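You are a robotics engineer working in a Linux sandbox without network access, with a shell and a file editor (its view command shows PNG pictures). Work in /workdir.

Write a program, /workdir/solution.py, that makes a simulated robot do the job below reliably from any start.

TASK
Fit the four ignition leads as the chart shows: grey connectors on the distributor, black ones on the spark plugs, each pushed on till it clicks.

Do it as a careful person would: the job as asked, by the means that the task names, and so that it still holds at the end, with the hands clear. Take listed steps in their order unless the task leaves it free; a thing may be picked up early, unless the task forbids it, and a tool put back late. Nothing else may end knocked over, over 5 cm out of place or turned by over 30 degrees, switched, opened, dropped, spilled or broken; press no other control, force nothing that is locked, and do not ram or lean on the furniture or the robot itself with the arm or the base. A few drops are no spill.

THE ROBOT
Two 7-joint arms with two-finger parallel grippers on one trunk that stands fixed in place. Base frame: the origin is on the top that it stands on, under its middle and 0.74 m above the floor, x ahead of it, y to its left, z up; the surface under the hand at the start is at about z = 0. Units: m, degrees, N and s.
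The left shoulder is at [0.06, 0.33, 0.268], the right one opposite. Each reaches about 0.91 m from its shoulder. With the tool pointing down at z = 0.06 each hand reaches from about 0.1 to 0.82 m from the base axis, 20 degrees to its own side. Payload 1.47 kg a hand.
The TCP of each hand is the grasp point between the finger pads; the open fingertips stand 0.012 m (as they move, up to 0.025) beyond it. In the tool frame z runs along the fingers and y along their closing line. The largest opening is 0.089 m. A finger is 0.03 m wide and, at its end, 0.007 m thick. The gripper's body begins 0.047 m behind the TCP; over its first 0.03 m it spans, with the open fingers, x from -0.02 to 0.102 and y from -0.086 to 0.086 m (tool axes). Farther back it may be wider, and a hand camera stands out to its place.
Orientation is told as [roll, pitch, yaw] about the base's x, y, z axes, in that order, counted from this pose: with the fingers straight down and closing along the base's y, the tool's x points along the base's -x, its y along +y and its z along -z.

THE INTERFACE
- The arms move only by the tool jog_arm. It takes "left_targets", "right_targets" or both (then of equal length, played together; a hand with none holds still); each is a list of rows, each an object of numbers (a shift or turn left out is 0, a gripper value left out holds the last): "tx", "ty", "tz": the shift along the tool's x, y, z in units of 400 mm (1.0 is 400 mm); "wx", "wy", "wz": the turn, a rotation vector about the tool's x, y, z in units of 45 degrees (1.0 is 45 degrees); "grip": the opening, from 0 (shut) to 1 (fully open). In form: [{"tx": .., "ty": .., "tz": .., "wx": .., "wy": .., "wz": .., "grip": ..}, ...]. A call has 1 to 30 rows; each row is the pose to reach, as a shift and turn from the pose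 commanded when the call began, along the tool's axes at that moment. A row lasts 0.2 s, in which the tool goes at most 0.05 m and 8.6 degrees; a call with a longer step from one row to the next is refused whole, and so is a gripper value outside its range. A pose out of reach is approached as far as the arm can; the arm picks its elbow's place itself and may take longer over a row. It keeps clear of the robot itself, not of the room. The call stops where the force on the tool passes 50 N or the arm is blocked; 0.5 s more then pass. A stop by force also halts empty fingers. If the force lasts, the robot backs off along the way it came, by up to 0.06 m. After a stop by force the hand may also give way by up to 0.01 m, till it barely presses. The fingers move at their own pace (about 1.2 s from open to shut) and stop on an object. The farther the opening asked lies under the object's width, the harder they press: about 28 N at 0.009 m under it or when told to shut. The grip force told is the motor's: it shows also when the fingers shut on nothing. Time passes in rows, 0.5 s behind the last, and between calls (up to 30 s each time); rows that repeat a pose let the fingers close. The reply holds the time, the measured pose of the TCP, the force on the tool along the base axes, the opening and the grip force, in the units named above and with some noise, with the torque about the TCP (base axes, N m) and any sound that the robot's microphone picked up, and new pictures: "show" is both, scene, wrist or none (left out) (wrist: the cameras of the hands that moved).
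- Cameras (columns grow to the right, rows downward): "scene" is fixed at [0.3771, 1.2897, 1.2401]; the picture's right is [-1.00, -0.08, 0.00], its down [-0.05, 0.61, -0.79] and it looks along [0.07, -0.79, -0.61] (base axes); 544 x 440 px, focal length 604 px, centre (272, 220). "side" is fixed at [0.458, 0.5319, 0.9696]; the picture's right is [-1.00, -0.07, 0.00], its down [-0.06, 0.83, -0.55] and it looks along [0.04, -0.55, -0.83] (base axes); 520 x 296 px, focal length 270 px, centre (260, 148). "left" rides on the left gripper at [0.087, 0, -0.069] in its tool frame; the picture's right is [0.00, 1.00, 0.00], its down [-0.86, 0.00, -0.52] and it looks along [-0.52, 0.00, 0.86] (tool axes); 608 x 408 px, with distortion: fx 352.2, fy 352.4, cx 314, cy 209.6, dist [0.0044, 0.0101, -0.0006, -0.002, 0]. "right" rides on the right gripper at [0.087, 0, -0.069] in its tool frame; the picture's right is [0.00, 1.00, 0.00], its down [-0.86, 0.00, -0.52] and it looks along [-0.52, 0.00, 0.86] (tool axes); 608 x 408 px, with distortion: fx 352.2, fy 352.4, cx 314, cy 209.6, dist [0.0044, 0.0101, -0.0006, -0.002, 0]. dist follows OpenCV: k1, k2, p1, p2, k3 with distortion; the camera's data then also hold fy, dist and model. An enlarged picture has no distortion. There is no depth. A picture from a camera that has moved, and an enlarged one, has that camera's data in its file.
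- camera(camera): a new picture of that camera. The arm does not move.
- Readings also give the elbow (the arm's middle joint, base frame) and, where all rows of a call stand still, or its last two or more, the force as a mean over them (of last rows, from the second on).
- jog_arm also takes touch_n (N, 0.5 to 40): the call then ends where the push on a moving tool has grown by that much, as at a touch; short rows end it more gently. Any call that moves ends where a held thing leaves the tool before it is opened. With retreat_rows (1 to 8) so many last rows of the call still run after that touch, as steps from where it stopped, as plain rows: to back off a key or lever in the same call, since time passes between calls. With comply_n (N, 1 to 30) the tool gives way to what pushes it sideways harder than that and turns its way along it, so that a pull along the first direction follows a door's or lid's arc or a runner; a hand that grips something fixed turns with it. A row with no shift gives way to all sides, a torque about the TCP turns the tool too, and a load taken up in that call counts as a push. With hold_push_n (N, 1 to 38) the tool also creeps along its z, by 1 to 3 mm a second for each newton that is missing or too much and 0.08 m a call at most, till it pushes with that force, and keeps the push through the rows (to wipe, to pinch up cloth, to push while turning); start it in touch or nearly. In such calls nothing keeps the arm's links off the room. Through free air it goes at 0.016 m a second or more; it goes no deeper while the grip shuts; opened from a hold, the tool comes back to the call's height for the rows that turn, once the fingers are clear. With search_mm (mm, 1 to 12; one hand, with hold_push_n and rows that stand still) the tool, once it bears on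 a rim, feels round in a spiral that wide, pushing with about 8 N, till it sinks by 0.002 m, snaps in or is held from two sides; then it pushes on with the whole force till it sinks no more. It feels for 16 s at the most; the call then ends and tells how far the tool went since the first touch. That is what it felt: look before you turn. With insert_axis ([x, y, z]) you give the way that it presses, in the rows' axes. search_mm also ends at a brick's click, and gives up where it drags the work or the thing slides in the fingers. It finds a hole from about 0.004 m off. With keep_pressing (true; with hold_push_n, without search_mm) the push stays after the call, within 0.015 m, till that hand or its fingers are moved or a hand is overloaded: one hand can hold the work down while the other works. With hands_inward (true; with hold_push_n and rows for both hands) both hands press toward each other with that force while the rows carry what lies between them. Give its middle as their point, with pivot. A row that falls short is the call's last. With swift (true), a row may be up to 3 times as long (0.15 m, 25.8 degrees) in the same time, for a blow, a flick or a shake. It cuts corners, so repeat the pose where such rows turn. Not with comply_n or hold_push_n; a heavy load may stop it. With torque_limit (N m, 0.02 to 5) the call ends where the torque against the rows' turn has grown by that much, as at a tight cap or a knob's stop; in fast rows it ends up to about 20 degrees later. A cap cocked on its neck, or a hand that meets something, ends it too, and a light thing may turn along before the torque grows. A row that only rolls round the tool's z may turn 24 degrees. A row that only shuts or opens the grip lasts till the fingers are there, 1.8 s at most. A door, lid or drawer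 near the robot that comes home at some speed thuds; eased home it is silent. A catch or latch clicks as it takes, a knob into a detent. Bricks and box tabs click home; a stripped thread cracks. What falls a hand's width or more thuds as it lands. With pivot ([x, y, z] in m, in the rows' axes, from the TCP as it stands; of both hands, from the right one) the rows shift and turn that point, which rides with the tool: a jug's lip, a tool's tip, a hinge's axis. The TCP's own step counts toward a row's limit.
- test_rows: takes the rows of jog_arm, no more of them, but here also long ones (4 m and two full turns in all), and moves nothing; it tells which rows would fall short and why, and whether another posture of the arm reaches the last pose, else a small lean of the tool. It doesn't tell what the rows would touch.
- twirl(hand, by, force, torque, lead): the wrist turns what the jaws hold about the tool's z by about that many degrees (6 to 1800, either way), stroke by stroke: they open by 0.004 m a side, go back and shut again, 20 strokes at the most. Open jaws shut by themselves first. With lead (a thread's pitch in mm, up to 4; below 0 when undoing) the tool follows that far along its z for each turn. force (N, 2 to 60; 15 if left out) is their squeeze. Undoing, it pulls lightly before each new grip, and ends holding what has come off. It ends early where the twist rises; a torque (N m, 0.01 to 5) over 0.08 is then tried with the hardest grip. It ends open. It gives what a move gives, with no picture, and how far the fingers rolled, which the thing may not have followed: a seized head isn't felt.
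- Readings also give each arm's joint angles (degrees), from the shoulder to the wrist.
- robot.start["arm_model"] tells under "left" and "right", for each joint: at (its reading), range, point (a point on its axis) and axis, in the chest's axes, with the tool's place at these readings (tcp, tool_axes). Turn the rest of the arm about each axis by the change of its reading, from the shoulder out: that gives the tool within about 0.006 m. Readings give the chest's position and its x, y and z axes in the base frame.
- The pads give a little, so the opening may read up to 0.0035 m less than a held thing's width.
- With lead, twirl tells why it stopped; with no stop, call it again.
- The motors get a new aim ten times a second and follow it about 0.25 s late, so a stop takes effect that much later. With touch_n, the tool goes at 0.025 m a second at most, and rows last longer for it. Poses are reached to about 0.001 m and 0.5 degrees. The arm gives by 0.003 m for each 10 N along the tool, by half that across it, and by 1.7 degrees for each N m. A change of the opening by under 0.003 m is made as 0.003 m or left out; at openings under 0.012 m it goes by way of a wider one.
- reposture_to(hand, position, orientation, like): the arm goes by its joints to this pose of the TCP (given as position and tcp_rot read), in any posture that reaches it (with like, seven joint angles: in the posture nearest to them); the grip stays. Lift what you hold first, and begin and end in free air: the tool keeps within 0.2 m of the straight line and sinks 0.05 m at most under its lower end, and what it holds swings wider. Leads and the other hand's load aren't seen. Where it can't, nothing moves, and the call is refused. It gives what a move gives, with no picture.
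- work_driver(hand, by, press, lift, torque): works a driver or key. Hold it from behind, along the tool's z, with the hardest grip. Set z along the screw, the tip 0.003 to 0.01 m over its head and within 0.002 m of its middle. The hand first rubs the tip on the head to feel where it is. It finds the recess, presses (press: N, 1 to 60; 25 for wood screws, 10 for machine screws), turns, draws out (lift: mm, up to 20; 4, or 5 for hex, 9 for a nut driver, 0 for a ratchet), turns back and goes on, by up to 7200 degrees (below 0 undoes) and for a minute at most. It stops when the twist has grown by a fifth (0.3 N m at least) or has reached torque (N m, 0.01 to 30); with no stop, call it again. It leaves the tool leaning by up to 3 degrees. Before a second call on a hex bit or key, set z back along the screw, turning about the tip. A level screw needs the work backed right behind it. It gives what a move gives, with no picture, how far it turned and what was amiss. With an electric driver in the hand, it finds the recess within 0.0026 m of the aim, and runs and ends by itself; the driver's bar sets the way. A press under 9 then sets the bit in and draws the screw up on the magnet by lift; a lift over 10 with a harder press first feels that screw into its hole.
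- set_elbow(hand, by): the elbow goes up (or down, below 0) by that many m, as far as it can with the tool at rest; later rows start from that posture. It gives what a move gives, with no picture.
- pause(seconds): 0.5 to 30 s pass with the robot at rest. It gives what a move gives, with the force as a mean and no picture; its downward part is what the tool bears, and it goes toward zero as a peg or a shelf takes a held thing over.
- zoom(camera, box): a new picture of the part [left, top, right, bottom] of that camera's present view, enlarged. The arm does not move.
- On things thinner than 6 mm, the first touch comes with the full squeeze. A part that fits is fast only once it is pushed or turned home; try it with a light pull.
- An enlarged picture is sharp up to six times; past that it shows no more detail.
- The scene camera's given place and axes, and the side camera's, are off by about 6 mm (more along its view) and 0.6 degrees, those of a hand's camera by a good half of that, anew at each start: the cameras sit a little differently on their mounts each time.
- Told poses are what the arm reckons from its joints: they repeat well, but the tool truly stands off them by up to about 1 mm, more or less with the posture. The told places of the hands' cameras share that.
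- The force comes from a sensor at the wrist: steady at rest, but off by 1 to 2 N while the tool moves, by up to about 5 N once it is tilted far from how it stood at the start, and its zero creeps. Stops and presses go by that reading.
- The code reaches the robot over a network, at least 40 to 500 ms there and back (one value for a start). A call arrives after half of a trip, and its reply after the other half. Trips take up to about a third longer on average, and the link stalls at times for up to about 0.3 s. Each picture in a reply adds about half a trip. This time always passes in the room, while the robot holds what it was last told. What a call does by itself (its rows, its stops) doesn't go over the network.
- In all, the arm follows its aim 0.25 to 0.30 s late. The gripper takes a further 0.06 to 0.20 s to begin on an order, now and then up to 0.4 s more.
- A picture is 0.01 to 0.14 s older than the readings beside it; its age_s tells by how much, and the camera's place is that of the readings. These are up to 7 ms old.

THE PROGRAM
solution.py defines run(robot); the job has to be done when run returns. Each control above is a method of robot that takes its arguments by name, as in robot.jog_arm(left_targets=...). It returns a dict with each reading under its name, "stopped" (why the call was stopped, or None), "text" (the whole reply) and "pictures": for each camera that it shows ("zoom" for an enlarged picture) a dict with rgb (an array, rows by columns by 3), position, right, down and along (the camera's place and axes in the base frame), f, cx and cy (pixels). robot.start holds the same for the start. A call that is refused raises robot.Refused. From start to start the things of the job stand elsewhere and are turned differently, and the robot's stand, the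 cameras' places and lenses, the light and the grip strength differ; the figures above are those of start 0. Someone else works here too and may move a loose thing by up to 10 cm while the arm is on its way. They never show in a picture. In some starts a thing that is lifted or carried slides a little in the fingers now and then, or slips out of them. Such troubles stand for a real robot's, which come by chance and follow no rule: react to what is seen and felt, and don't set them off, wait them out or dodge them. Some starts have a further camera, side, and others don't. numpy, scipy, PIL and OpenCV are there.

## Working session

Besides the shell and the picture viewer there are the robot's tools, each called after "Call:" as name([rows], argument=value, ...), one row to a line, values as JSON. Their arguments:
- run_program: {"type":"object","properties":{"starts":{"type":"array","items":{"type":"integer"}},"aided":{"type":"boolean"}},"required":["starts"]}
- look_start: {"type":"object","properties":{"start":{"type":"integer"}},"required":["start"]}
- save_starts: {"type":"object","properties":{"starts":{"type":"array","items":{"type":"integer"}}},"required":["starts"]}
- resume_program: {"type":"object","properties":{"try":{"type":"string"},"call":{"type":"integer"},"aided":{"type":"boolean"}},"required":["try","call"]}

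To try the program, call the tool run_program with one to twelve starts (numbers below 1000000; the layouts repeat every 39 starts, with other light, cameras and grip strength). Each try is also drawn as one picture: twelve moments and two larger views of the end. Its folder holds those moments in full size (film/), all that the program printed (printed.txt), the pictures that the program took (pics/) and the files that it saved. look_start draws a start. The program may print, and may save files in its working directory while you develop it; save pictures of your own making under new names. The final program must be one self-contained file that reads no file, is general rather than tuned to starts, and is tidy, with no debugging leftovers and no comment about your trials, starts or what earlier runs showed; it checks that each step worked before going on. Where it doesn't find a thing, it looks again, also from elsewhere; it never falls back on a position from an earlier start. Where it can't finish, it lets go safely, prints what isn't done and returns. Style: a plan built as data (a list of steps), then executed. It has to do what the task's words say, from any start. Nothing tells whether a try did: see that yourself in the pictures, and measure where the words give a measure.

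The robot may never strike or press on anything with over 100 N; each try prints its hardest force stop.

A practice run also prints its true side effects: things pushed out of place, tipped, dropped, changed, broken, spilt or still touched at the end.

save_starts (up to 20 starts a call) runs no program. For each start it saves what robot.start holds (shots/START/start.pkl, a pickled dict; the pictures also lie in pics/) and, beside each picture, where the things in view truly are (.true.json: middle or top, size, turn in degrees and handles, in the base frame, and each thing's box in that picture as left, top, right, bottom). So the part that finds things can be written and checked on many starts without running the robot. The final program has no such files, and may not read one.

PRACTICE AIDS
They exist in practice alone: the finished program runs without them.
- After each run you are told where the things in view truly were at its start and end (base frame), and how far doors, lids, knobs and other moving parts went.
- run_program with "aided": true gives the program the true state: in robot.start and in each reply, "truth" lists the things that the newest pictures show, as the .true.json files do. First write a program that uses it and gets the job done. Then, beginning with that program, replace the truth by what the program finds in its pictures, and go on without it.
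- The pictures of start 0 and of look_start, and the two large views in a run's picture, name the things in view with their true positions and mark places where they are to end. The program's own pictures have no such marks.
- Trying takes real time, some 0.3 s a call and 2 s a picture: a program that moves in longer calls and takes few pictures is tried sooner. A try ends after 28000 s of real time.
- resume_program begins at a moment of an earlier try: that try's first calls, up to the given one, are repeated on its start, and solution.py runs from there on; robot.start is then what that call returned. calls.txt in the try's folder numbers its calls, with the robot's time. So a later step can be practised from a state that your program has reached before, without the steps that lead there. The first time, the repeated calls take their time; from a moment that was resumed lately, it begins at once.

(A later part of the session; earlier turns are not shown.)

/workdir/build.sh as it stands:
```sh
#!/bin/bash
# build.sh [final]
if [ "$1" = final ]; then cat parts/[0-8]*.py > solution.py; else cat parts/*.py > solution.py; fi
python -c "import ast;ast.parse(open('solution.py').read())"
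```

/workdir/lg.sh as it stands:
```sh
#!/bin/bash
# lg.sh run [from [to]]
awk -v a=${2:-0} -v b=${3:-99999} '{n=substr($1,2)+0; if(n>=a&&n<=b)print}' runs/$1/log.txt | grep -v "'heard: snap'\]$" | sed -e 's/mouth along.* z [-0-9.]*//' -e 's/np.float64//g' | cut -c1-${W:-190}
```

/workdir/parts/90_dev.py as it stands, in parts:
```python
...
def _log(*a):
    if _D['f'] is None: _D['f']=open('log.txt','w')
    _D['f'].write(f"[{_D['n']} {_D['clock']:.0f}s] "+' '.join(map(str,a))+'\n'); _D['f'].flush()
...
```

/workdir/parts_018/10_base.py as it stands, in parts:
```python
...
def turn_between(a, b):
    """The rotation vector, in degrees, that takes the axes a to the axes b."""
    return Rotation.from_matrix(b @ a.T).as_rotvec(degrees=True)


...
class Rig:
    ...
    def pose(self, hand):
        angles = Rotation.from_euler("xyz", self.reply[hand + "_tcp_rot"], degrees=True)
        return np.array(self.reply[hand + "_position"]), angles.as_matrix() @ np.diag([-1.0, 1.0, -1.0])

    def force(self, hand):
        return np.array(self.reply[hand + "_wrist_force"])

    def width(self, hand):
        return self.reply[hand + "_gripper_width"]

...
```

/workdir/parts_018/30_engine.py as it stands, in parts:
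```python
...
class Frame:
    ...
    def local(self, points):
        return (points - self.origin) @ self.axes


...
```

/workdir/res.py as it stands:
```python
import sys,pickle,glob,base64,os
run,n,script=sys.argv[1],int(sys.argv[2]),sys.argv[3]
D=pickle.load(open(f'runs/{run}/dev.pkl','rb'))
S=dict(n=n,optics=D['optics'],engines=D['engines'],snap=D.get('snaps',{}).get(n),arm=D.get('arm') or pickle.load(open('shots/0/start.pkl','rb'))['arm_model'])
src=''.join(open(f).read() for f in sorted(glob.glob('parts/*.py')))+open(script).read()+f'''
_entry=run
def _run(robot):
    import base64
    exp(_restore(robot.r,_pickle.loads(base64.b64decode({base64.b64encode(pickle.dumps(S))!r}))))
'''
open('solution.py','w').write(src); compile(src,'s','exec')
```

```bash
cd /workdir && sed -n 1,300p parts/50_job.py
```

```text
# ---------------------------------------------------------------- the job

KINDS = {"right": GREY, "left": BLACK}  # the connector that each hand fits
HANDS = {GREY: "right", BLACK: "left"}
OTHER = {"right": "left", "left": "right"}
SIDES = {"right": -1, "left": 1}
# How the fingers sit on a thing, the openings that then read, and the greatest depth that still bears a push.
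Grip = namedtuple("Grip", "tilt depth along widths deepest")
GRIPS = {GREY: Grip(20, 0.0175, 0.004, (0.0162, 0.0215), 0.0238), BLACK: Grip(8, 0.009, 0.003, (0.0142, 0.0195), 0.017),
         CABLE: Grip(0, 0.022, 0, (0.003, 0.0095), None)}
Grasp = namedtuple("Grasp", "cost hand spot roll opening")
TIPS = {GREY: TOWERS, BLACK: PLUGS}
SEATED = {GREY: 0.0135, BLACK: 0.027}  # how far the mouth goes past the tip of its tower or plug
ROLLS = {GREY: {1: 0, 2: 12, 3: 0, 4: 0}, BLACK: {1: -36, 2: -25, 3: -15, 4: 0}}  # of the hand about the connector
CRUISE = 0.3  # the hands pass over the engine at this height

# Hand poses for the first look round: place, heading, tilt.
LOOKOUTS = [{"left": ((0.42, 0.2, 0.4), 70, 10), "right": ((0.52, -0.22, 0.41), 15, -5)},
            {"left": ((0.42, 0.4, 0.4), 40, 0), "right": ((0.5, -0.05, 0.42), 40, -10)},
            {"left": ((0.5, 0.15, 0.4), 20, -10), "right": ((0.45, -0.4, 0.42), -20, -10)}]
# Close views of the engine: target (n, u, z), heading from n, elevation, roll.
SURVEYS = {"right": [((-0.06, 0, 0.13), 0, 38, 0), ((-0.06, -0.02, 0.13), -35, 42, 0), ((-0.06, 0.02, 0.13), 35, 42, 0)],
           "left": [((-0.06, 0.03, 0.13), 25, 45, -10), ((-0.06, 0.03, 0.12), 55, 42, 0), ((-0.06, 0.03, 0.13), 0, 48, -35)]}
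CHECKS = [((-0.05, 0, 0.13), heading, elevation, roll)
          for heading, elevation, roll in ((0, 45, 0), (-30, 45, 0), (30, 45, 0), (-15, 60, 10), (20, 60, -10), (60, 45, 0))]
# Views of the bench round the engine: target (n, u), elevation, roll.
OVERVIEWS = [((-0.08, 0.32), 75, 0), ((-0.08, -0.33), 80, -10), ((0.02, 0), 70, 0), ((-0.3, 0), 90, 0),
             ((-0.2, 0.3), 70, 10), ((-0.1, -0.5), 80, -25), ((0, 0.45), 80, 25)]


def grip_pose(spot, roll=0.0, side=UP):
    """The tool pose that grips a connector or piece of cable with the fingers just off the bench."""
    grip = GRIPS[spot.kind]
    axes = tool_axes(spot.axis, roll, grip.tilt, side)
    place = spot.centre - axes[:, 2] * grip.depth + spot.axis * grip.along
    lowest = min((place + axes @ (x, y, 0.025))[2] for x in (-0.015, 0.015) for y in (-0.022, 0.022))
    return place + UP * max(0, 0.0008 - lowest), axes


def raised(pose, by):
    return pose[0] + by * UP, pose[1]


def at_least(pose, height):
    return raised(pose, max(0, height - pose[0][2]))


def drawn_back(pose, by):
    return pose[0] - by * pose[1][:, 2], pose[1]


class Job:
    def __init__(self, robot):
        self.robot, self.rig = robot, Rig(robot)
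        self.attempt = 0  # how often the present step has failed
        self.rough, self.first_looks = None, []
        self.engines = {}  # each arm reckons its poses a little differently
        self.optics = {"left": (), "right": ()}  # the true mount and the bench's tones for each hand's camera
        self.holds = {}  # what each hand holds, in the tool's axes
        self.fitted = set()  # kind and number of each connector that is on

    # ---- moving and looking

    def look(self, camera):
        return Picture(self.robot.camera(camera=camera)["pictures"][camera], *self.optics.get(camera, ()))

    def check_holds(self):
        """Raises Trouble if the fingers' opening shows that what they held is gone."""
        if self.holds and self.rig.reply["stopped"]:
            self.rig.reply = self.robot.pause(seconds=1.0)
        for hand, hold in list(self.holds.items()):
            width = self.rig.width(hand)
            if width < GRIPS[hold.kind].widths[0] * 0.7:
                self.holds[hand] = Connector(CABLE, 0.015 * Z, N, 0)
                if width < 0.002:
                    del self.holds[hand]
                raise Trouble(f"the {hold.kind.name} slipped out of the {hand} hand")

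    def move(self, routes, **options):
        arrived = self.rig.move(routes, **options)
        reason = self.rig.reply["stopped"] or "out of reach"
        self.check_holds()
        if not arrived:
            raise Trouble(f"the {' and '.join(routes)} hand did not get there: {reason}")

    def go(self, hand, *route, **options):
        self.move({hand: route}, **options)

    def fly(self, hand, pose):
        """Goes through free air by the joints, or in a straight line where that is refused."""
        try:
            self.rig.unwind(hand, *pose)
        except self.robot.Refused:
            self.rig.go(hand, pose)

    def travel(self, hand, pose):
        """Takes an empty hand to a pose by way of the free air over the engine."""
        if self.rig.aim[hand][0][2] < CRUISE:
            self.rig.go(hand, at_least(self.rig.aim[hand], CRUISE))
        self.fly(hand, at_least(pose, CRUISE))
        return self.rig.go(hand, pose, settle=1)

    def park(self, hand):
        """Takes an empty hand out of the way."""
        if hand == "left":
            home = np.array([0.42, 0.42, 0.35]), tool_axes(level(0))
        else:
            home = self.rough(-0.07, -0.23, 0.33), tool_axes(self.rough.n)
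        if not self.rig.is_at(hand, *home):
            self.travel(hand, home)

    def carry(self, hand, centre, axis, roll=0.0):
        """The tool pose that puts what the hand holds at this place, with its axis this way."""
        hold = self.holds[hand]
        axes = tool_axes(axis, roll) @ tool_axes(hold.axis, side=-UP).T
        return centre - axes @ hold.centre, axes

    def note_hold(self, hand, thing):
        place, axes = self.rig.pose(hand)
        self.holds[hand] = thing._replace(centre=axes.T @ (thing.centre - place) * [1, 0, 1],
                                          axis=unit(axes.T @ thing.axis * [1, 0, 1]))

    def held(self, hand):
        (place, axes), hold = self.rig.pose(hand), self.holds[hand]
        return hold._replace(centre=place + axes @ hold.centre, axis=axes @ hold.axis)

    def close_on(self, hand, spot, opening):
        width = self.rig.grip(hand, 0)
        low, high = GRIPS[spot.kind].widths
        if not low < width < high:
            self.let_go(hand, opening)
            raise Trouble(f"the {hand} fingers stopped at {width * 1000:.0f} mm, which is not the {spot.kind.name}'s width")
        self.note_hold(hand, spot)

    def let_go(self, hand, opening=0.028):
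        self.holds.pop(hand, None)
        self.rig.grip(hand, opening)
        self.rig.go(hand, drawn_back(self.rig.aim[hand], 0.045), step=0.01, touch_n=6)

    # ---- finding the engine

    def find_engine(self):
        self.rig.move({hand: [at_least(pose, 0.41)] for hand, pose in self.rig.aim.items()})
        for hand, (place, heading, tilt) in LOOKOUTS[self.attempt % len(LOOKOUTS)].items():
            self.fly(hand, (np.array(place), tool_axes(level(heading), 0, tilt)))
        looks = {camera: self.look(camera) for camera in self.robot.start["pictures"]}
        self.first_looks += looks.values()
        self.rough, score = sight_engine(self.first_looks)
        if score < 1.0:
            raise Trouble("the engine was not seen")
        self.park("left")
        self.survey("right", looks["right"], self.rough, 0.02)
        self.rough = self.engines["right"]
        self.survey("left", looks["left"], self.rough, 0.001)

    def views(self, hand, engine, stations):
        """Pictures of the engine from these stations, one at a time."""
        for index, (target, heading, elevation, roll) in enumerate(stations):
            pose = look_pose(engine(target), 0.26, engine.heading + heading, elevation, roll)
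            self.rig.go(hand, pose, settle=2) if index else self.travel(hand, pose)
            yield self.look(hand)

    def survey(self, hand, first_look, rough, doubt):
        """Measures the engine's place and the camera's mount from several sides."""
        pictures = list(self.views(hand, rough, SURVEYS[hand]))
        engine, mount, marks = adjust(pictures + [first_look], rough, doubt)
        self.park(hand)
        if marks < 15:
            raise Trouble(f"the {hand} camera found only {marks} of the engine's marks")
        self.engines[hand], self.optics[hand] = engine, (mount, bench_round(engine, pictures))

    # ---- taking a lead from the bench

    def grasps(self, picture, hands):
        """The ways to grip a lead that the picture shows on the bench, best first."""
        mess, options = clutter(picture), []
        sights = [unit(self.seat(*end).centre - picture.place) for end in self.fitted]
        for connector in find_lying(picture):
            hand, ahead = HANDS[connector.kind], connector.centre - picture.place
            if hand not in hands or any(np.linalg.norm(np.cross(sight, ahead)) < 0.02 for sight in sights):
                continue
            if hand == "left" and self.rough.local(connector.centre)[1] < 0:
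                continue
            cable = trace_cable(picture, connector, 0.13)
            spots = [(0, connector)] + [(3 + index / 10, Connector(CABLE, cable[index], unit(cable[index + 3] - cable[index - 3]), 1))
                                        for index in range(5, len(cable) - 3, 2)]
            for cost, spot in spots:
                room = room_beside(picture, mess, spot)
                if room > 0.0105:
                    opening = 2 * (spot.kind.radius + min(room - 0.008, 0.007))
                    cost += 7 * (hand == "left") + 50 * max(0, 0.016 - room) + 1 - connector.score
                    rolls = (0,) if spot.kind is CABLE else (0, -10, 10)
                    options += [Grasp(cost + abs(roll) / 10, hand, spot, roll, opening) for roll in rolls]
        return sorted(options, key=lambda grasp: grasp.cost)

    def first_feasible(self, grasps):
        for grasp in grasps[:40]:
            pose = grip_pose(grasp.spot, grasp.roll)
            if clears_engine(self.rough, [raised(pose, by) for by in np.arange(0, 0.25, 0.02)], grasp.opening):
                self.park(OTHER[grasp.hand])
                if self.rig.reaches(grasp.hand, raised(pose, 0.18), raised(pose, 0.1), pose):
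                    return grasp
        return None

    def choose_grasp(self):
        """Looks over the bench, piece by piece, till it sees a lead that a hand can grip."""
        self.rig.grip("right", FULL_OPENING)
        heading = self.rough.heading + (0, -20, 20)[self.attempt % 3]
        for (n, u), elevation, roll in OVERVIEWS:
            self.travel("right", look_pose(self.rough(n, u, 0), 0.42, heading, elevation, roll))
            grasp = self.first_feasible(self.grasps(self.look("right"), OTHER))
            if grasp:
                return grasp
        raise Trouble("no lead that a hand can grip was seen on the bench")

    def pick(self):
        """Lifts one end of a lead off the bench."""
        grasp = self.choose_grasp()
        hand = grasp.hand
        for _ in range(3):
            aimed = grasp.spot
            self.travel(hand, (aimed.centre + 0.17 * UP, tool_axes(aimed.axis, grasp.roll)))
            above = self.look(hand)
            grasp = self.first_feasible(self.grasps(above, [hand]))
            if grasp is None:
                raise Trouble("from close by there is no room to grip the lead")
            if np.linalg.norm(grasp.spot.centre - aimed.centre) < 0.03:
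                break
        spot = grasp.spot
        self.rig.grip(hand, grasp.opening)
        self.go(hand, raised(grip_pose(spot, grasp.roll), 0.15), raised(grip_pose(spot, grasp.roll), 0.06), settle=1)
        spot = self.confirm(spot, above, self.look(hand))
        pose = grip_pose(spot, grasp.roll)
        self.go(hand, raised(pose, 0.03), step=0.02)
        self.rig.go(hand, pose, step=0.003, touch_n=5)
        if self.rig.pose(hand)[0][2] > pose[0][2] + 0.003:
            raise Trouble("the fingers met something on their way down")
        self.close_on(hand, spot, grasp.opening)
        self.go(hand, raised(self.rig.aim[hand], 0.12), step=0.01, touch_n=15)

    @staticmethod
    def confirm(spot, above, close):
        """The thing to grip as a last look shows it."""
        if spot.kind is CABLE:
            if sample(redness(close), close.project(spot.centre + np.linspace(-0.012, 0.012, 7)[:, None] * spot.axis)).mean() > 0.6:
                return spot
        else:
            matcher = Matcher(spot.kind, [above, close])
            lying, propped = (matcher.refine(spot.centre, spot.axis, *freedom, no_cost) for freedom in (ON_BENCH, IN_SPACE))
            spot = propped if propped.score > lying.score + 0.08 else lying
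            if Matcher(spot.kind, [close]).fine(spot.centre[None], spot.axis[None])[0] > 0.5:
                return spot
        raise Trouble("the lead no longer lies where it was seen")

    def lay_down(self):
        """Puts what the hands hold on the bench beside the engine."""
        if len(self.holds) == 2:
            self.let_go("left")
            self.park("left")
        for hand in list(self.holds):
            over, down = (self.carry(hand, self.rough(-0.03, 0.26, z), self.rough.n) for z in (CRUISE, 0.02))
            self.rig.go(hand, at_least(self.rig.aim[hand], CRUISE), over, step=0.02, touch_n=15)
            self.rig.go(hand, down, step=0.02, touch_n=5)
            self.let_go(hand)

    # ---- taking the other end in the air

    def present(self, holder, spot, side):
        """Holds the lead so that its free end hangs near the spot."""
        engine = self.rough
        n, u, z = engine.local(self.held(holder).centre)
        route = []
        if u < -0.17:
            n, u, route = -0.1, -0.3, [(-0.15, -0.24, 0.43, engine.heading, 40), (-0.17, 0.15, 0.44, 20, 40)]
        elif u < 0.2:
            route = [(min(n, -0.02), u, 0.43, engine.heading, 40), (-0.05, 0.28, 0.43, 10, 30)]
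        if z < 0.28:
            self.rig.go(holder, self.carry(holder, engine(n, u, 0.3), pitched(engine.heading, 30)), step=0.02, touch_n=15)
            if self.rig.reply["stopped"]:
                self.check_holds()
                raise Trouble("the lead is caught")
        hanger = engine.local(spot - 0.076 * level(-10) - 0.05 * level(side) + 0.183 * UP)
        for n, u, z, heading, pitch in route + [(*hanger, -10, 20)]:
            self.check_holds()
            pose = self.carry(holder, engine(n, u, z), pitched(heading, pitch))
            self.rig.go(holder, pose, step=0.02)
            self.check_holds()
            self.fly(holder, pose)

    def see_hanging(self, hand, spot, side):
        pictures = []
        for swing in (25, -25, 0):
            axes = tool_axes(pitched(side + swing + 180, 70), 0, 10, level(side + swing))
            self.rig.go(hand, drawn_back((spot, axes), 0.14), settle=2)
            self.check_holds()
            pictures.append(self.look(hand))
        for views in (pictures[::-1], pictures[:0:-1], pictures[::-2], pictures[:2]):
            for connector in find_in_space(views, KINDS[hand], spot, 0.13, 0.09):
```

```bash
cd /workdir && sed -n 300,540p parts/50_job.py
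```

```text
            for connector in find_in_space(views, KINDS[hand], spot, 0.13, 0.09):
                return connector
        raise Trouble(f"the hanging {KINDS[hand].name} connector was not seen")

    def take(self, hand):
        """Takes this hand's connector while the lead hangs from the other hand."""
        holder, side = OTHER[hand], -10 + 90 * SIDES[hand]
        spot = self.rough(0.01, 0.3, 0.22 if hand == "left" else 0.25)
        self.present(holder, spot, side)
        self.rig.grip(hand, 0.05)
        connector = self.see_hanging(hand, spot, side)
        if np.linalg.norm(connector.centre - spot) > 0.04:
            place, axes = self.rig.aim[holder]
            self.go(holder, (place + spot - connector.centre, axes), step=0.005, settle=10)
            connector = self.see_hanging(hand, spot, side)
        for swing in (0, -20, 20, -40, 40):
            towards = level(side + swing) + 0.3 * UP
            pose = grip_pose(connector, 0, towards)
            if clears_engine(self.rough, [pose, drawn_back(pose, 0.06)], 0.05) and self.rig.reaches(hand, drawn_back(pose, 0.1), pose):
                break
        else:
            raise Trouble("the hanging connector is out of reach")
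        self.go(hand, drawn_back(pose, 0.1), drawn_back(pose, 0.05), step=0.025, settle=2)
        close = self.look(hand)
        sight = unit(connector.centre - close.place)
        across = np.array([pose[1][:, 1], np.cross(sight, pose[1][:, 1])])
        connector = Matcher(connector.kind, [close]).refine(connector.centre, connector.axis, 0.003 * across, 0.08 * sight[None], no_cost)
        if connector.score < 0.45:
            self.rig.go(hand, drawn_back(pose, 0.14))
            raise Trouble("the hanging connector has moved")
        self.go(hand, grip_pose(connector, 0, towards), step=0.012)
        self.close_on(hand, connector, 0.05)

    def side_by_side(self):
        """Turns both hands upright, with the lead between them beside the engine."""
        engine = self.rough
        self.move({"right": [self.carry("right", engine(-0.01, 0.12, 0.32), pitched(engine.heading - 15, 15), 10)],
                   "left": [self.carry("left", engine(0.03, 0.28, 0.3), engine.n, -15)]}, step=0.015, swing=4, settle=2)

    def measure_hold(self, hand):
        """Looks at how the connector sits in the fingers; gives how far its mouth has moved."""
        before = self.held(hand)
        now = find_held(self.look(hand), before, self.rig.pose(hand)[1])
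        if now.score < 0.3:
            return 0
        self.note_hold(hand, now)
        return np.linalg.norm(now.centre - before.centre - now.kind.half * (now.axis - before.axis))

    def holds_well(self, hand):
        """Whether the hand has its own connector, seated well enough in the fingers to push it on."""
        if self.holds[hand].kind is not KINDS[hand]:
            return False
        self.measure_hold(hand)
        hold, grip = self.holds[hand], GRIPS[KINDS[hand]]
        tilt = np.degrees(np.arctan2(-hold.axis[2], hold.axis[0]))
        return hold.centre[2] < grip.deepest and abs(hold.centre[0] + grip.along) < 0.007 and abs(tilt - grip.tilt) < 14

    def hold_both_ends(self):
        """Ends with the grey connector of a lead in the right hand and its black one in the left."""
        for _ in range(8):
            for hand in OTHER:
                if hand not in self.holds:
                    self.park(hand)
            if not self.holds:
                self.pick()
            elif len(self.holds) == 1:
                self.take(OTHER[next(iter(self.holds))])
            else:
                self.side_by_side()
                poor = [hand for hand in self.holds if not self.holds_well(hand)]
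                if not poor:
                    return
                self.let_go(poor[0])
        raise Trouble("the lead could not be taken by both connectors")

    # ---- pushing a connector on

    def seat(self, kind, number, gap=None):
        """A connector as it sits on its tower or plug, or with its mouth this far before the tip."""
        engine, gap = self.engines[HANDS[kind]], -SEATED[kind] if gap is None else gap
        return Connector(kind, engine(TIPS[kind][number] + (kind.half + gap) * N), engine.n, 1)

    def facing(self, kind, number, gap, aside=(0, 0), pitch=0):
        """The tool pose that holds the connector this far before its tip, and aside by (u, z)."""
        engine = self.engines[HANDS[kind]]
        centre = self.seat(kind, number, gap).centre + engine.axes @ (0, *aside)
        return self.carry(HANDS[kind], centre, pitched(engine.heading, pitch), ROLLS[kind][number])

    def push(self, hand, touching, outward, patient):
        """Pushes from just before the pose where the mouth meets the tip, giving way sideways. True once it clicks."""
        place, wanted = touching
        self.go(hand, (place + 0.005 * outward, wanted), step=0.01, settle=2)
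        unloaded, axes, seated = self.rig.force(hand), wanted, SEATED[KINDS[hand]]
        for _ in range(40):
            self.rig.go(hand, (place, axes), settle=2)
            if "snap" in self.rig.reply["text"]:
                return True
            stopped = self.rig.reply["stopped"]
            self.check_holds()
            force, (here, lean) = self.rig.force(hand) - unloaded, self.rig.pose(hand)
            pushing, depth = force @ outward, (touching[0] - here) @ outward
            if stopped or pushing > 42 or depth > seated + 0.012:
                break
            if pushing > 20 and depth < seated - 0.0105 and not patient:
                break
            place = place - outward * (0.003 if pushing < 12 else 0.002) + 0.0002 * (force - pushing * outward)
            axes = Rotation.from_rotvec(0.7 * turn_between(lean, wanted), degrees=True).as_matrix() @ axes
        return False

    def plug_in(self, kind, number):
        """Pushes the held connector onto its tower or plug till it clicks, and lets go."""
        hand = HANDS[kind]
        try:
            for trial, aside in enumerate(0.001 * np.array([(0, 0), (0, 0), (0, 3), (0, -3), (3, 0), (-3, 0), (0, 6), (0, -6)])):
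                for _ in range(3):
                    self.go(hand, self.facing(kind, number, 0.012), step=0.01, settle=1)
                    if self.measure_hold(hand) < 0.002:
                        break
                clicked = self.push(hand, self.facing(kind, number, 0, aside), self.engines[hand].n, trial in (1, 6, 7))
                self.rig.go(hand, self.rig.pose(hand))
                if clicked:
                    self.fitted.add((kind, number))
                    del self.holds[hand]
                    return
            raise Trouble(f"the {kind.name} connector did not click")
        finally:
            if hand in self.holds:
                self.rig.go(hand, self.facing(kind, number, 0.014), step=0.005)
            else:
                self.let_go(hand)
            self.rig.go(hand, at_least(self.rig.aim[hand], 0.22), step=0.02, touch_n=6)

    def regrip(self, connector, roll):
        """Grips a connector that sits on the engine."""
        hand, pose = HANDS[connector.kind], grip_pose(connector, roll)
        self.park(OTHER[hand]) if OTHER[hand] not in self.holds else None
        self.rig.grip(hand, 0.03)
        self.travel(hand, at_least(drawn_back(pose, 0.04), 0.21))
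        self.go(hand, drawn_back(pose, 0.04), pose, step=0.01, touch_n=8)
        self.close_on(hand, connector, 0.03)

    def unplug_grey(self, number):
        """Pulls a grey connector off again, so that its lead can be taken up anew."""
        if "left" in self.holds:
            self.go("left", self.waiting(number), step=0.015)
        connector = self.sight(GREY, [number])[number]
        if connector:
            self.regrip(connector, ROLLS[GREY][number])
            self.go("right", self.facing(GREY, number, 0.02), step=0.002)
            self.rig.go("right", at_least(self.rig.aim["right"], 0.22), step=0.02, touch_n=6)
        self.fitted.discard((GREY, number))

    def waiting(self, number, rise=0.0):
        """Where the left hand holds the black connector while the grey one goes on."""
        return self.carry("left", self.rough(0.06, TOWERS[number][1] + 0.18, 0.22 + rise), self.rough.n, -20)

    def fit_grey(self, number):
        if self.attempt % 4 == 3:
            self.lay_down()
        self.hold_both_ends()
        above = self.facing(GREY, number, 0.02, (0, 0.21 - TOWERS[number][2]), 10)
        self.move({"right": [above, self.facing(GREY, number, 0.022)],
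                   "left": [self.waiting(number, 0.03), self.waiting(number)]}, step=0.015)
        self.plug_in(GREY, number)
        self.park("right")

    def fit_black(self, number):
        if (GREY, number) in self.fitted and ("left" not in self.holds or not self.holds_well("left") and self.attempt):
            self.unplug_grey(number)
        if (GREY, number) not in self.fitted:
            self.fit_grey(number)
        self.go("left", self.facing(BLACK, number, 0.022, (0, 0.04), 5), self.facing(BLACK, number, 0.014), step=0.015)
        self.plug_in(BLACK, number)
        self.park("left")

    # ---- checking

    def sight(self, kind, numbers):
        """Looks at these towers or plugs: the connector that sits on each, or None."""
        seen = dict.fromkeys(numbers)
        engine, offsets = self.engines["right"], np.arange(-0.003, SEATED[kind], 0.0005)[:, None]
        for picture in self.views("right", engine, CHECKS):
            matcher = Matcher(kind, [picture])
            for number in numbers:
                centres = self.seat(kind, number).centre + offsets * engine.n
                scores = matcher.fine(centres, np.tile(engine.n, (len(centres), 1)))
                if scores.max() > (seen[number].score if seen[number] else 0.45):
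                    seen[number] = Connector(kind, centres[np.argmax(scores)], engine.n, scores.max())
            if all(connector and connector.score > 0.7 for connector in seen.values()):
                break
        return seen

    def check(self, kind):
        """Looks whether all four connectors of a kind still sit home, and pushes home any that stands out."""
        self.rig.grip("right", FULL_OPENING)
        seen = self.sight(kind, list(TIPS[kind]))
        self.park("right")
        for number, connector in seen.items():
            if connector is None:
                raise Trouble(f"the {kind.name} connector {number} is not seen in its place")
            if np.linalg.norm(connector.centre - self.seat(kind, number).centre) > 0.003:
                self.regrip(connector, ROLLS[kind][number])
                self.plug_in(kind, number)
                self.park(HANDS[kind])
                raise Trouble(f"the {kind.name} connector {number} had to be pushed on again")

    def stand_clear(self):
        try:
            self.lay_down()
            for hand in OTHER if self.rough else ():
                self.park(hand)
        except (Trouble, self.robot.Refused) as trouble:
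            print(f"standing clear: {trouble}")


# The lowest tower comes first, so that no fitted lead is in the fingers' way.
PLAN = [("find the engine", Job.find_engine, ()),
        ("grey connector on tower 4", Job.fit_grey, (4,)), ("black connector on plug 4", Job.fit_black, (4,)),
        ("grey connector on tower 3", Job.fit_grey, (3,)), ("black connector on plug 3", Job.fit_black, (3,)),
        ("grey connector on tower 2", Job.fit_grey, (2,)), ("black connector on plug 2", Job.fit_black, (2,)),
        ("grey connector on tower 1", Job.fit_grey, (1,)), ("black connector on plug 1", Job.fit_black, (1,)),
        ("check the grey connectors", Job.check, (GREY,)), ("check the black connectors", Job.check, (BLACK,))]
ATTEMPTS = 8


def run(robot):
    job = Job(robot)
    for index, (name, action, arguments) in enumerate(PLAN):
        for job.attempt in range(ATTEMPTS):
            try:
                action(job, *arguments)
                break
            except (Trouble, robot.Refused) as trouble:
                print(f"{name}: {trouble}")
        else:
            job.stand_clear()
            print("Not done:", "; ".join(step[0] for step in PLAN[index:]))
            return
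    print("All four leads are fitted.")
```

```bash
cd /workdir && ./build.sh final && ls runs | tail -12 && W=260 ./lg.sh 019_start53 380 520; cat x1.py; sed -n '430,470p' runs/019_start53/calls.txt | cut -c1-160
```

```text
017_start49
017_start50
018_start39
018_start43
018_start49
019_start39
019_start43
019_start53
019_start57
019_start65
019_start71
020_start57
[384 674s] closed left hold [-3.136 -0.     9.042] pitch 7.9 w 0.0156
[387 682s] inhand moved 1.5 left hold [-1.956 -0.    10.469] pitch 7.2 w 0.0156 black 0.77 at [0.031 0.279 0.299] err 0.9mm 0.7deg 
[389 687s] let go right
[393 695s] presented left [38.6, -63.6, -0.2, 126.6, -6.4, 105.8, 26.2]
[400 706s] hanging grey 0.74 at [0.011 0.289 0.263] err 1.0mm 18.4deg  off [ 8.31  -7.364 12.713] axis [0.458 0.002 0.889]
[405 714s] closed right hold [-3.454  0.    18.69 ] pitch 19.8 w 0.0192
[407 718s] inhand moved 0.2 left hold [-1.795 -0.    10.658] pitch 6.9 w 0.0156 black 0.81 at [0.031 0.28  0.299] err 1.5mm 1.1deg 
[408 718s] inhand moved 5.1 right hold [-2.121  0.    20.078] pitch 29.1 w 0.0192 grey 0.50 at [-0.009  0.12   0.319] err 2.1mm 7.8deg 
[411 726s] inhand moved 0.5 right hold [-2.367  0.    19.829] pitch 28.5 w 0.0216 grey 0.63 at [0.032 0.    0.104] err 1.8mm 6.3deg 
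[417 735s] PUSH right False -0.5:7,-1,-1 -0.1:14,-0,-3 0.6:17,-0,-2 1.3:20,0,-0
[420 738s] inhand moved 2.9 right hold [-2.874 -0.    19.311] pitch 22.1 w 0.0216 grey 0.48 at [0.031 0.    0.104] err 2.8mm 10.7deg 
[422 739s] inhand moved 0.2 right hold [-2.926 -0.    19.257] pitch 21.8 w 0.0216 grey 0.45 at [0.032 0.    0.103] err 2.1mm 12.7deg 
[438 763s] PUSH right True 3.7:5,-1,0 5.2:11,-2,-2 5.5:16,-2,-4 5.9:19,-2,-5 8.0:22,-1,-4 8.3:25,-1,-4 8.5:28,-2,-5 8.6:33,-2,-6 9.2:35,-1,-5 10.5:36,-1,-4 11.7:39,-1,-5 13.1:38,-0,-3 15.4:37,0,-3
[441 770s] let go right
[446 778s] inhand moved 0.2 left hold [-1.688  0.    10.784] pitch 7.0 w 0.0156 black 0.66 at [0.06 0.18 0.22] err 1.9mm 1.0deg 
[449 785s] inhand moved 0.4 left hold [-1.469  0.    11.042] pitch 5.8 w 0.0171 black 0.75 at [ 0.004 -0.121  0.15 ] err 2.0mm 2.0deg 
[476 825s]     jog_arm stopped in row 3 (left hand): the arm was blocked (hand on something outside); the commanded pose is now the measured one []
[477 827s] PUSH left False 9.9:5,-1,0 10.1:7,-1,-0 10.9:10,-2,0 11.0:13,-2,-0 11.8:14,-1,0 14.2:13,1,0 14.7:14,-2,-1 14.9:16,1,1 19.8:13,-3,-0 20.0:15,-2,1 20.0:17,-2,1 20.2:19,-1,1 20.3:20,-1,0 20.5:22,-0,0 20.9:24,0,0 21.0:25,-1,-0 21.2:27,-1,-0 21.7:29,1,0 
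[480 830s] inhand moved 0.3 left hold [-1.827 -0.    10.628] pitch 6.8 w 0.0171 black 0.77 at [ 0.004 -0.12   0.15 ] err 2.0mm 1.6deg 
[506 868s]     jog_arm stopped in row 3 (left hand): the arm was blocked (hand on something outside); the commanded pose is now the measured one []
[507 870s] PUSH left False 11.8:3,-2,-0 12.3:6,-3,-1 14.5:7,0,0 14.7:9,-0,0 15.0:11,-1,0 15.2:14,-1,1 20.9:12,-2,0 21.1:14,-0,1 21.2:16,-0,1 21.2:18,-0,2 21.5:19,-2,-0 21.5:20,-0,1 21.7:23,-1,0 21.9:24,-3,0 21.9:26,-0,1 21.9:27,0,1 22.0:29,0,1 22.2:32,0,1 22.5
[510 873s] inhand moved 0.4 left hold [-1.725 -0.    10.747] pitch 7.2 w 0.0171 black 0.81 at [ 0.004 -0.12   0.15 ] err 2.0mm 1.1deg 
def exp(j):
    j.look('left'); j.rig.grip('left',.028); j.look('left'); j.robot.pause(seconds=1); j.look('left')
    j.rig.go('left',drawn_back(j.rig.aim['left'],.045),step=.01,touch_n=6); j.look('left'); j.look('scene')
    j.rig.grip('left',.089); j.look('left');  j.robot.pause(seconds=1); j.look('left'); j.look('scene')
430 752.9 s jog_arm
431 754.3 s jog_arm
432 755.8 s jog_arm
433 757.2 s jog_arm
434 758.6 s jog_arm
435 760.1 s jog_arm
436 761.5 s jog_arm
437 763.0 s jog_arm
438 764.9 s jog_arm
439 767.5 s jog_arm
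440 770.1 s jog_arm
441 773.3 s jog_arm
442 774.9 s jog_arm
443 776.8 s reposture_to
444 778.0 s jog_arm
445 778.3 s camera
446 784.1 s jog_arm
447 785.4 s jog_arm
448 785.7 s camera
449 787.3 s jog_arm
450 788.7 s jog_arm
451 790.1 s jog_arm
452 791.6 s jog_arm
453 793.0 s jog_arm
454 794.4 s jog_arm
455 795.9 s jog_arm
456 797.3 s jog_arm
457 798.7 s jog_arm
458 800.1 s jog_arm
459 801.6 s jog_arm
460 803.2 s jog_arm
461 804.6 s jog_arm
462 806.0 s jog_arm
463 807.5 s jog_arm
464 808.9 s jog_arm
465 810.4 s jog_arm
466 811.8 s jog_arm
467 813.2 s jog_arm
468 814.7 s jog_arm
469 816.1 s jog_arm
470 817.5 s jog_arm
```

```bash
cd /workdir && cat > x2.py <<'EOF'
def exp(j):
    r=j.robot; n=j.engines['left'].n
    def rep(tag,R):
        j.rig.reply=R; p,a=j.rig.pose('left'); _log(tag,'pos',j.engines['left'].local(p)*1000,'rot',turn_between(a0,a),'F',j.rig.force('left')@j.engines['left'].axes,'w',j.rig.width('left'),R['clock'],R['stopped'],[l for l in R['text'].split('\n') if not l.startswith(('left_','right_','chest','clock'))])
    a0=j.rig.pose('left')[1]
    rep('start',r.pause(seconds=.5))
    for k in range(4):
        a=j.rig.pose('left')[1]
        try: R=r.jog_arm(left_targets=[{}]*5,hold_push_n=38,insert_axis=(a.T@-n).tolist())
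        except r.Refused as e: _log(e); break
        rep(k,R)
        if 'snap' in R['text']: break
    rep('after',r.pause(seconds=.5))
    rep('row',r.jog_arm(left_targets=[{}]*2))
EOF
python res.py 019_start53 472 x2.py
```

```text
(no output)
```

Call:
resume_program(try="019_start53", call=472, aided=true)

```text
start 53: the program ran to its end; ended at 834 s after 7 calls; force stops 0; side effects: ign lead plug is still touched; ign lead plug is still touched; picture: runs/021_start53/film.png
truly, at the start (base frame, m): red ignition lead middle [0.779, -0.394, 0.005]; short grey connector middle [0.686, -0.441, 0.01], turned 102.0 degrees; long black connector middle [0.665, -0.389, 0.009], turned 102.0 degrees; red ignition lead middle [0.718, -0.173, 0.005]; short grey connector middle [0.682, -0.271, 0.01], turned 145.0 degrees; long black connector middle [0.631, -0.247, 0.009], turned 145.0 degrees; red ignition lead middle [0.281, 0.225, 0.005]; short grey connector middle [0.291, 0.121, 0.01], turned 170.0 degrees; long black connector middle [0.234, 0.121, 0.009], turned 170.0 degrees; red ignition lead middle [0.141, 0.178, 0.005]; short grey connector middle [0.09, 0.087, 0.01], turned 135.0 degrees; long black connector middle [0.043, 0.12, 0.009], turned 135.0 degrees
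truly, at the end (base frame, m): red ignition lead middle [0.593, -0.015, 0.108]; short grey connector middle [0.499, 0.047, 0.055], turned -169.0 degrees; long black connector middle [0.53, -0.132, 0.151], turned 138.0 degrees; red ignition lead middle [0.55, 0.018, 0.118]; short grey connector middle [0.495, -0.04, 0.075], turned 134.0 degrees; long black connector middle [0.472, -0.079, 0.149], turned 136.0 degrees; red ignition lead middle [0.479, 0.084, 0.094]; short grey connector middle [0.475, -0.02, 0.047], turned 136.0 degrees; long black connector middle [0.359, 0.034, 0.15], turned 135.0 degrees; red ignition lead middle [0.499, 0.069, 0.118]; short grey connector middle [0.455, 0.0, 0.076], turned 135.0 degrees; long black connector middle [0.416, -0.023, 0.15], turned 135.0 degrees; wiring chart middle [0.469, -0.488, 0.133], turned 142.0 degrees
None -1
```

```bash
cd /workdir && cat runs/021_start53/log.txt | cut -c1-420
```

```text
[473 823s] start pos [ -29.02  -114.144  158.824] rot [-0.067  0.074 -0.1  ] F [29.629  1.326  0.3  ] w 0.0177 822.7 None []
[474 825s]     jog_arm stopped in row 5 (left hand): the arm was blocked (hand on something outside); the commanded pose is now the measured one []
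[474 825s] 0 pos [ -30.01  -114.002  158.724] rot [0.43  0.118 0.266] F [-0.001 -1.414 -0.3  ] w 0.0177 825.1 stopped in row 5 (left hand): the arm was blocked (hand on something outside); the commanded pose is now the measured one ["left joints allow a turn about the tool's z of: [310.0, -130.0]", 'stops so far: 1', 'stopped in row 5 (left hand): the arm was blocked (hand on something outside); the commanded pose is
[475 827s] 1 pos [ -30.646 -113.223  159.124] rot [ 0.969 -0.601  2.177] F [25.528  1.753  0.9  ] w 0.0177 826.9 None ["left joints allow a turn about the tool's z of: [310.0, -130.0]", 'stops so far: 1']
[476 829s]     jog_arm stopped in row 5 (left hand): the arm was blocked (hand on something outside); the commanded pose is now the measured one []
[476 829s] 2 pos [ -31.424 -113.435  158.824] rot [ 1.188 -0.394  2.353] F [ 0.423 -1.697 -0.4  ] w 0.0177 829.2 stopped in row 5 (left hand): the arm was blocked (hand on something outside); the commanded pose is now the measured one ["left joints allow a turn about the tool's z of: [310.0, -130.0]", 'stops so far: 2', 'stopped in row 5 (left hand): the arm was blocked (hand on something outside); the commanded pose
[477 831s] 3 pos [ -32.272 -112.869  158.824] rot [ 2.033 -1.094  4.352] F [26.728 -0.44  -0.1  ] w 0.0177 831.1 None ["left joints allow a turn about the tool's z of: [310.0, -130.0]", 'stops so far: 2']
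[478 832s] after pos [ -32.555 -112.869  158.824] rot [ 2.033 -1.094  4.352] F [26.516 -0.51  -0.2  ] w 0.0177 832.3 None ['stops so far: 2']
[479 834s] row pos [ -32.838 -112.868  158.824] rot [ 2.033 -1.094  4.352] F [26.375 -0.652 -0.4  ] w 0.0177 833.5 None ["left joints allow a turn about the tool's z of: [310.0, -130.0]", 'stops so far: 2']
```

```bash
cd /workdir; W=200 ./lg.sh 019_start71 0 120 | head -50; cat t11.py; ls runs/019_start71/film
```

```text
[19 37s] survey right [ 0.365 -0.201  0.   ] -0.03 (array([ 0.002, -0.006, -0.009,  0.001,  0.   ,  0.001]), array([ 4.722, -0.191,  0.332], dtype=float32))
[29 57s] survey left [ 0.364 -0.2    0.   ] -0.03 (array([ 0.001,  0.002, -0.003,  0.   , -0.001, -0.008]), array([ 4.7  , -0.207,  0.347], dtype=float32))
[34 62s] grasp 21 (0.19, 'right', 0, 0.034, 'grey 0.81 at [-0.251  0.377  0.01 ] err 3.4mm 1.6deg ')
[35 62s] REFUSED reposture_to it found no way there; nothing moved
[36 67s]     jog_arm None ['right hand out of reach, approached as far as the arm can: row 7 (row 7: the arm would meet the other arm; short by 0.007 m and 1.0 degrees)'] [59.1, 6.3, 25.8, 98.1, -3.3,
[37 68s]     jog_arm None ['right hand out of reach, approached as far as the arm can: row 1 (row 1: the arm would meet the other arm; short by 0.03 m and 0.0 degrees)'] [59.0, 6.3, 25.8, 98.2, -3.2, 
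[39 68s]     test_rows None ['right hand would fall short: row 1, 2, 3 (row 1: the arm would meet the other arm; short by 0.089 m ']
[40 68s]     test_rows None ['right hand would fall short: row 1, 2, 3 (row 1: the arm would meet the other arm; short by 0.086 m ']
[41 68s]     test_rows None ['right hand would fall short: row 1, 2, 3 (row 1: the arm would meet the other arm; short by 0.085 m ']
[42 68s]     test_rows None ['right hand would fall short: row 1, 2, 3 (row 1: the arm would meet the other arm; short by 0.058 m ']
[43 68s] grasp 7 (3.85, 'right', 0, 0.021, 'cable 1.00 at [-0.199  0.361  0.003]')
[47 75s] grasp 12 (0.19, 'right', 0, 0.034, 'grey 0.81 at [-0.252  0.377  0.01 ] err 3.0mm 1.4deg ')
[49 78s] REFUSED reposture_to it found no way there; nothing moved
[50 80s]     jog_arm None ['right hand out of reach, approached as far as the arm can: row 2 (row 2: the arm would meet the other arm; short by 0.007 m and 0.0 degrees)'] [76.9, 5.5, 6.6, 98.6, -0.6, 
[51 81s]     jog_arm None ['right hand out of reach, approached as far as the arm can: row 1 (row 1: the arm would meet the other arm; short by 0.029 m and 0.0 degrees)'] [76.9, 5.5, 6.6, 98.8, -0.6, 
[53 81s]     test_rows None ['right hand would fall short: row 1, 2, 3 (row 1: the arm would meet the other arm; short by 0.09 m a']
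[54 81s]     test_rows None ['right hand would fall short: row 1, 2, 3 (row 1: the arm would meet the other arm; short by 0.086 m ']
[55 81s]     test_rows None ['right hand would fall short: row 1, 2, 3 (row 1: the arm would meet the other arm; short by 0.086 m ']
[56 81s]     test_rows None ['right hand would fall short: row 1, 2, 3 (row 1: the arm would meet the other arm; short by 0.059 m ']
[57 81s] grasp 7 (3.84, 'right', 0, 0.021, 'cable 1.00 at [-0.199  0.361  0.003]')
[59 87s]     jog_arm None ['right hand out of reach, approached as far as the arm can: row 2 (row 2: the arm would meet the other arm; short by 0.026 m and 0.0 degrees)'] [75.6, 5.8, 6.1, 104.4, -0.6,
[59 87s] pick TROUBLE the right hand did not get there: out of reach
[59 87s] PRINT grey connector on tower 4: the right hand did not get there: out of reach
[67 100s] grasp 24 (0.18, 'right', 0, 0.034, 'grey 0.82 at [-0.251  0.377  0.01 ] err 3.4mm 2.2deg ')
[68 100s] REFUSED reposture_to it found no way there; nothing moved
[69 104s]     jog_arm None ['right hand out of reach, approached as far as the arm can: row 7 (row 7: the arm would meet the other arm; short by 0.008 m and 1.0 degrees)'] [65.6, 5.8, 18.8, 98.4, -2.5
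[70 105s]     jog_arm None ['right hand out of reach, approached as far as the arm can: row 1 (row 1: the arm would meet the other arm; short by 0.028 m and 0.0 degrees)'] [65.5, 5.8, 18.8, 98.8, -2.4
[72 105s]     test_rows None ['right hand would fall short: row 1, 2, 3 (row 1: the arm would meet the other arm; short by 0.079 m ']
[73 105s]     test_rows None ['right hand would fall short: row 1, 2, 3 (row 1: the arm would meet the other arm; short by 0.077 m ']
[74 105s]     test_rows None ['right hand would fall short: row 1, 2, 3 (row 1: the arm would meet the other arm; short by 0.077 m ']
[75 105s]     test_rows None ['right hand would fall short: row 1, 2, 3 (row 1: the arm would meet the other arm; short by 0.06 m a']
[76 105s] grasp 6 (3.84, 'right', 0, 0.021, 'cable 1.00 at [-0.199  0.361  0.003]')
[81 113s] grasp 12 (0.19, 'right', 0, 0.034, 'grey 0.81 at [-0.252  0.377  0.01 ] err 2.8mm 0.3deg ')
[83 116s] REFUSED reposture_to it found no way there; nothing moved
[84 117s]     jog_arm None ['right hand out of reach, approached as far as the arm can: row 2 (row 2: the arm would meet the other arm; short by 0.008 m and 0.0 degrees)'] [77.5, 5.4, 6.0, 98.7, -0.7,
[85 119s]     jog_arm None ['right hand out of reach, approached as far as the arm can: row 1 (row 1: the arm would meet the other arm; short by 0.029 m and 0.0 degrees)'] [77.4, 5.4, 6.0, 99.0, -0.7,
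[87 119s]     test_rows None ['right hand would fall short: row 1, 2, 3 (row 1: the arm would meet the other arm; short by 0.088 m ']
[88 119s]     test_rows None ['right hand would fall short: row 1, 2, 3 (row 1: the arm would meet the other arm; short by 0.084 m ']
[89 119s]     test_rows None ['right hand would fall short: row 1, 2, 3 (row 1: the arm would meet the other arm; short by 0.084 m ']
[90 119s]     test_rows None ['right hand would fall short: row 1, 2, 3 (row 1: the arm would meet the other arm; short by 0.054 m ']
[91 119s] grasp 7 (3.86, 'right', 0, 0.021, 'cable 1.00 at [-0.199  0.361  0.003]')
[93 125s]     jog_arm None ['right hand out of reach, approached as far as the arm can: row 2 (row 2: the arm would meet the other arm; short by 0.022 m and 0.0 degrees)'] [76.0, 5.8, 5.6, 105.2, -0.5
[93 125s] pick TROUBLE the right hand did not get there: out of reach
[93 125s] PRINT grey connector on tower 4: the right hand did not get there: out of reach
[101 139s] grasp 19 (0.18, 'right', 0, 0.034, 'grey 0.82 at [-0.251  0.378  0.01 ] err 3.4mm 0.9deg ')
[102 139s] REFUSED reposture_to it found no way there; nothing moved
[103 143s]     jog_arm None ['right hand out of reach, approached as far as the arm can: row 7 (row 7: the arm would meet the other arm; short by 0.008 m and 1.0 degrees)'] [62.9, 6.3, 21.7, 98.0, -2.
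[104 144s]     jog_arm None ['right hand out of reach, approached as far as the arm can: row 1 (row 1: the arm would meet the other arm; short by 0.03 m and 0.0 degrees)'] [62.9, 6.2, 21.7, 98.0, -2.9
[106 144s]     test_rows None ['right hand would fall short: row 1, 2, 3 (row 1: the arm would meet the other arm; short by 0.091 m ']
[107 144s]     test_rows None ['right hand would fall short: row 1, 2, 3 (row 1: the arm would meet the other arm; short by 0.088 m ']
from dev import *
import re
for d in sorted(glob.glob('runs/'+sys.argv[1])):
    R=Run(os.path.basename(d))
    for l in open(d+'/log.txt'):
        if 'inhand' not in l: continue
        n=int(l[1:].split()[0]); h='left' if 'left' in l else 'right'; K=BLACK if h=='left' else GREY
        p=R.pic(n); pl,ax=R.pose(n,h); t=min(R.truth(n,K.name),key=lambda t:np.linalg.norm(t['centre']-pl)); a=taxis(t); a*=np.sign(a@ax[:,0])
        c=ax.T@(np.array(t['centre'])-pl); g=GRIPS[K]; z=.0093 if K is BLACK else .0205
        m=find_held(p,Connector(K,pl+ax@np.array([-.003,0,z]),ax@np.array([np.cos(np.radians(g.tilt)),0,-np.sin(np.radians(g.tilt))]),1),ax)
        pit=lambda a:np.degrees(np.arctan2(-(ax.T@a)[2],(ax.T@a)[0]))
        print(d[-7:],n,K.name,'true',(c*1000).round(1),round(pit(a),1),'fit',(ax.T@(m.centre-pl)*1000).round(1),round(pit(m.axis),1),round(m.score,2))
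00_0s.png
01_24s.png
02_43s.png
03_67s.png
04_88s.png
05_113s.png
06_133s.png
07_167s.png
08_209s.png
09_258s.png
10_304s.png
11_359s.png
```

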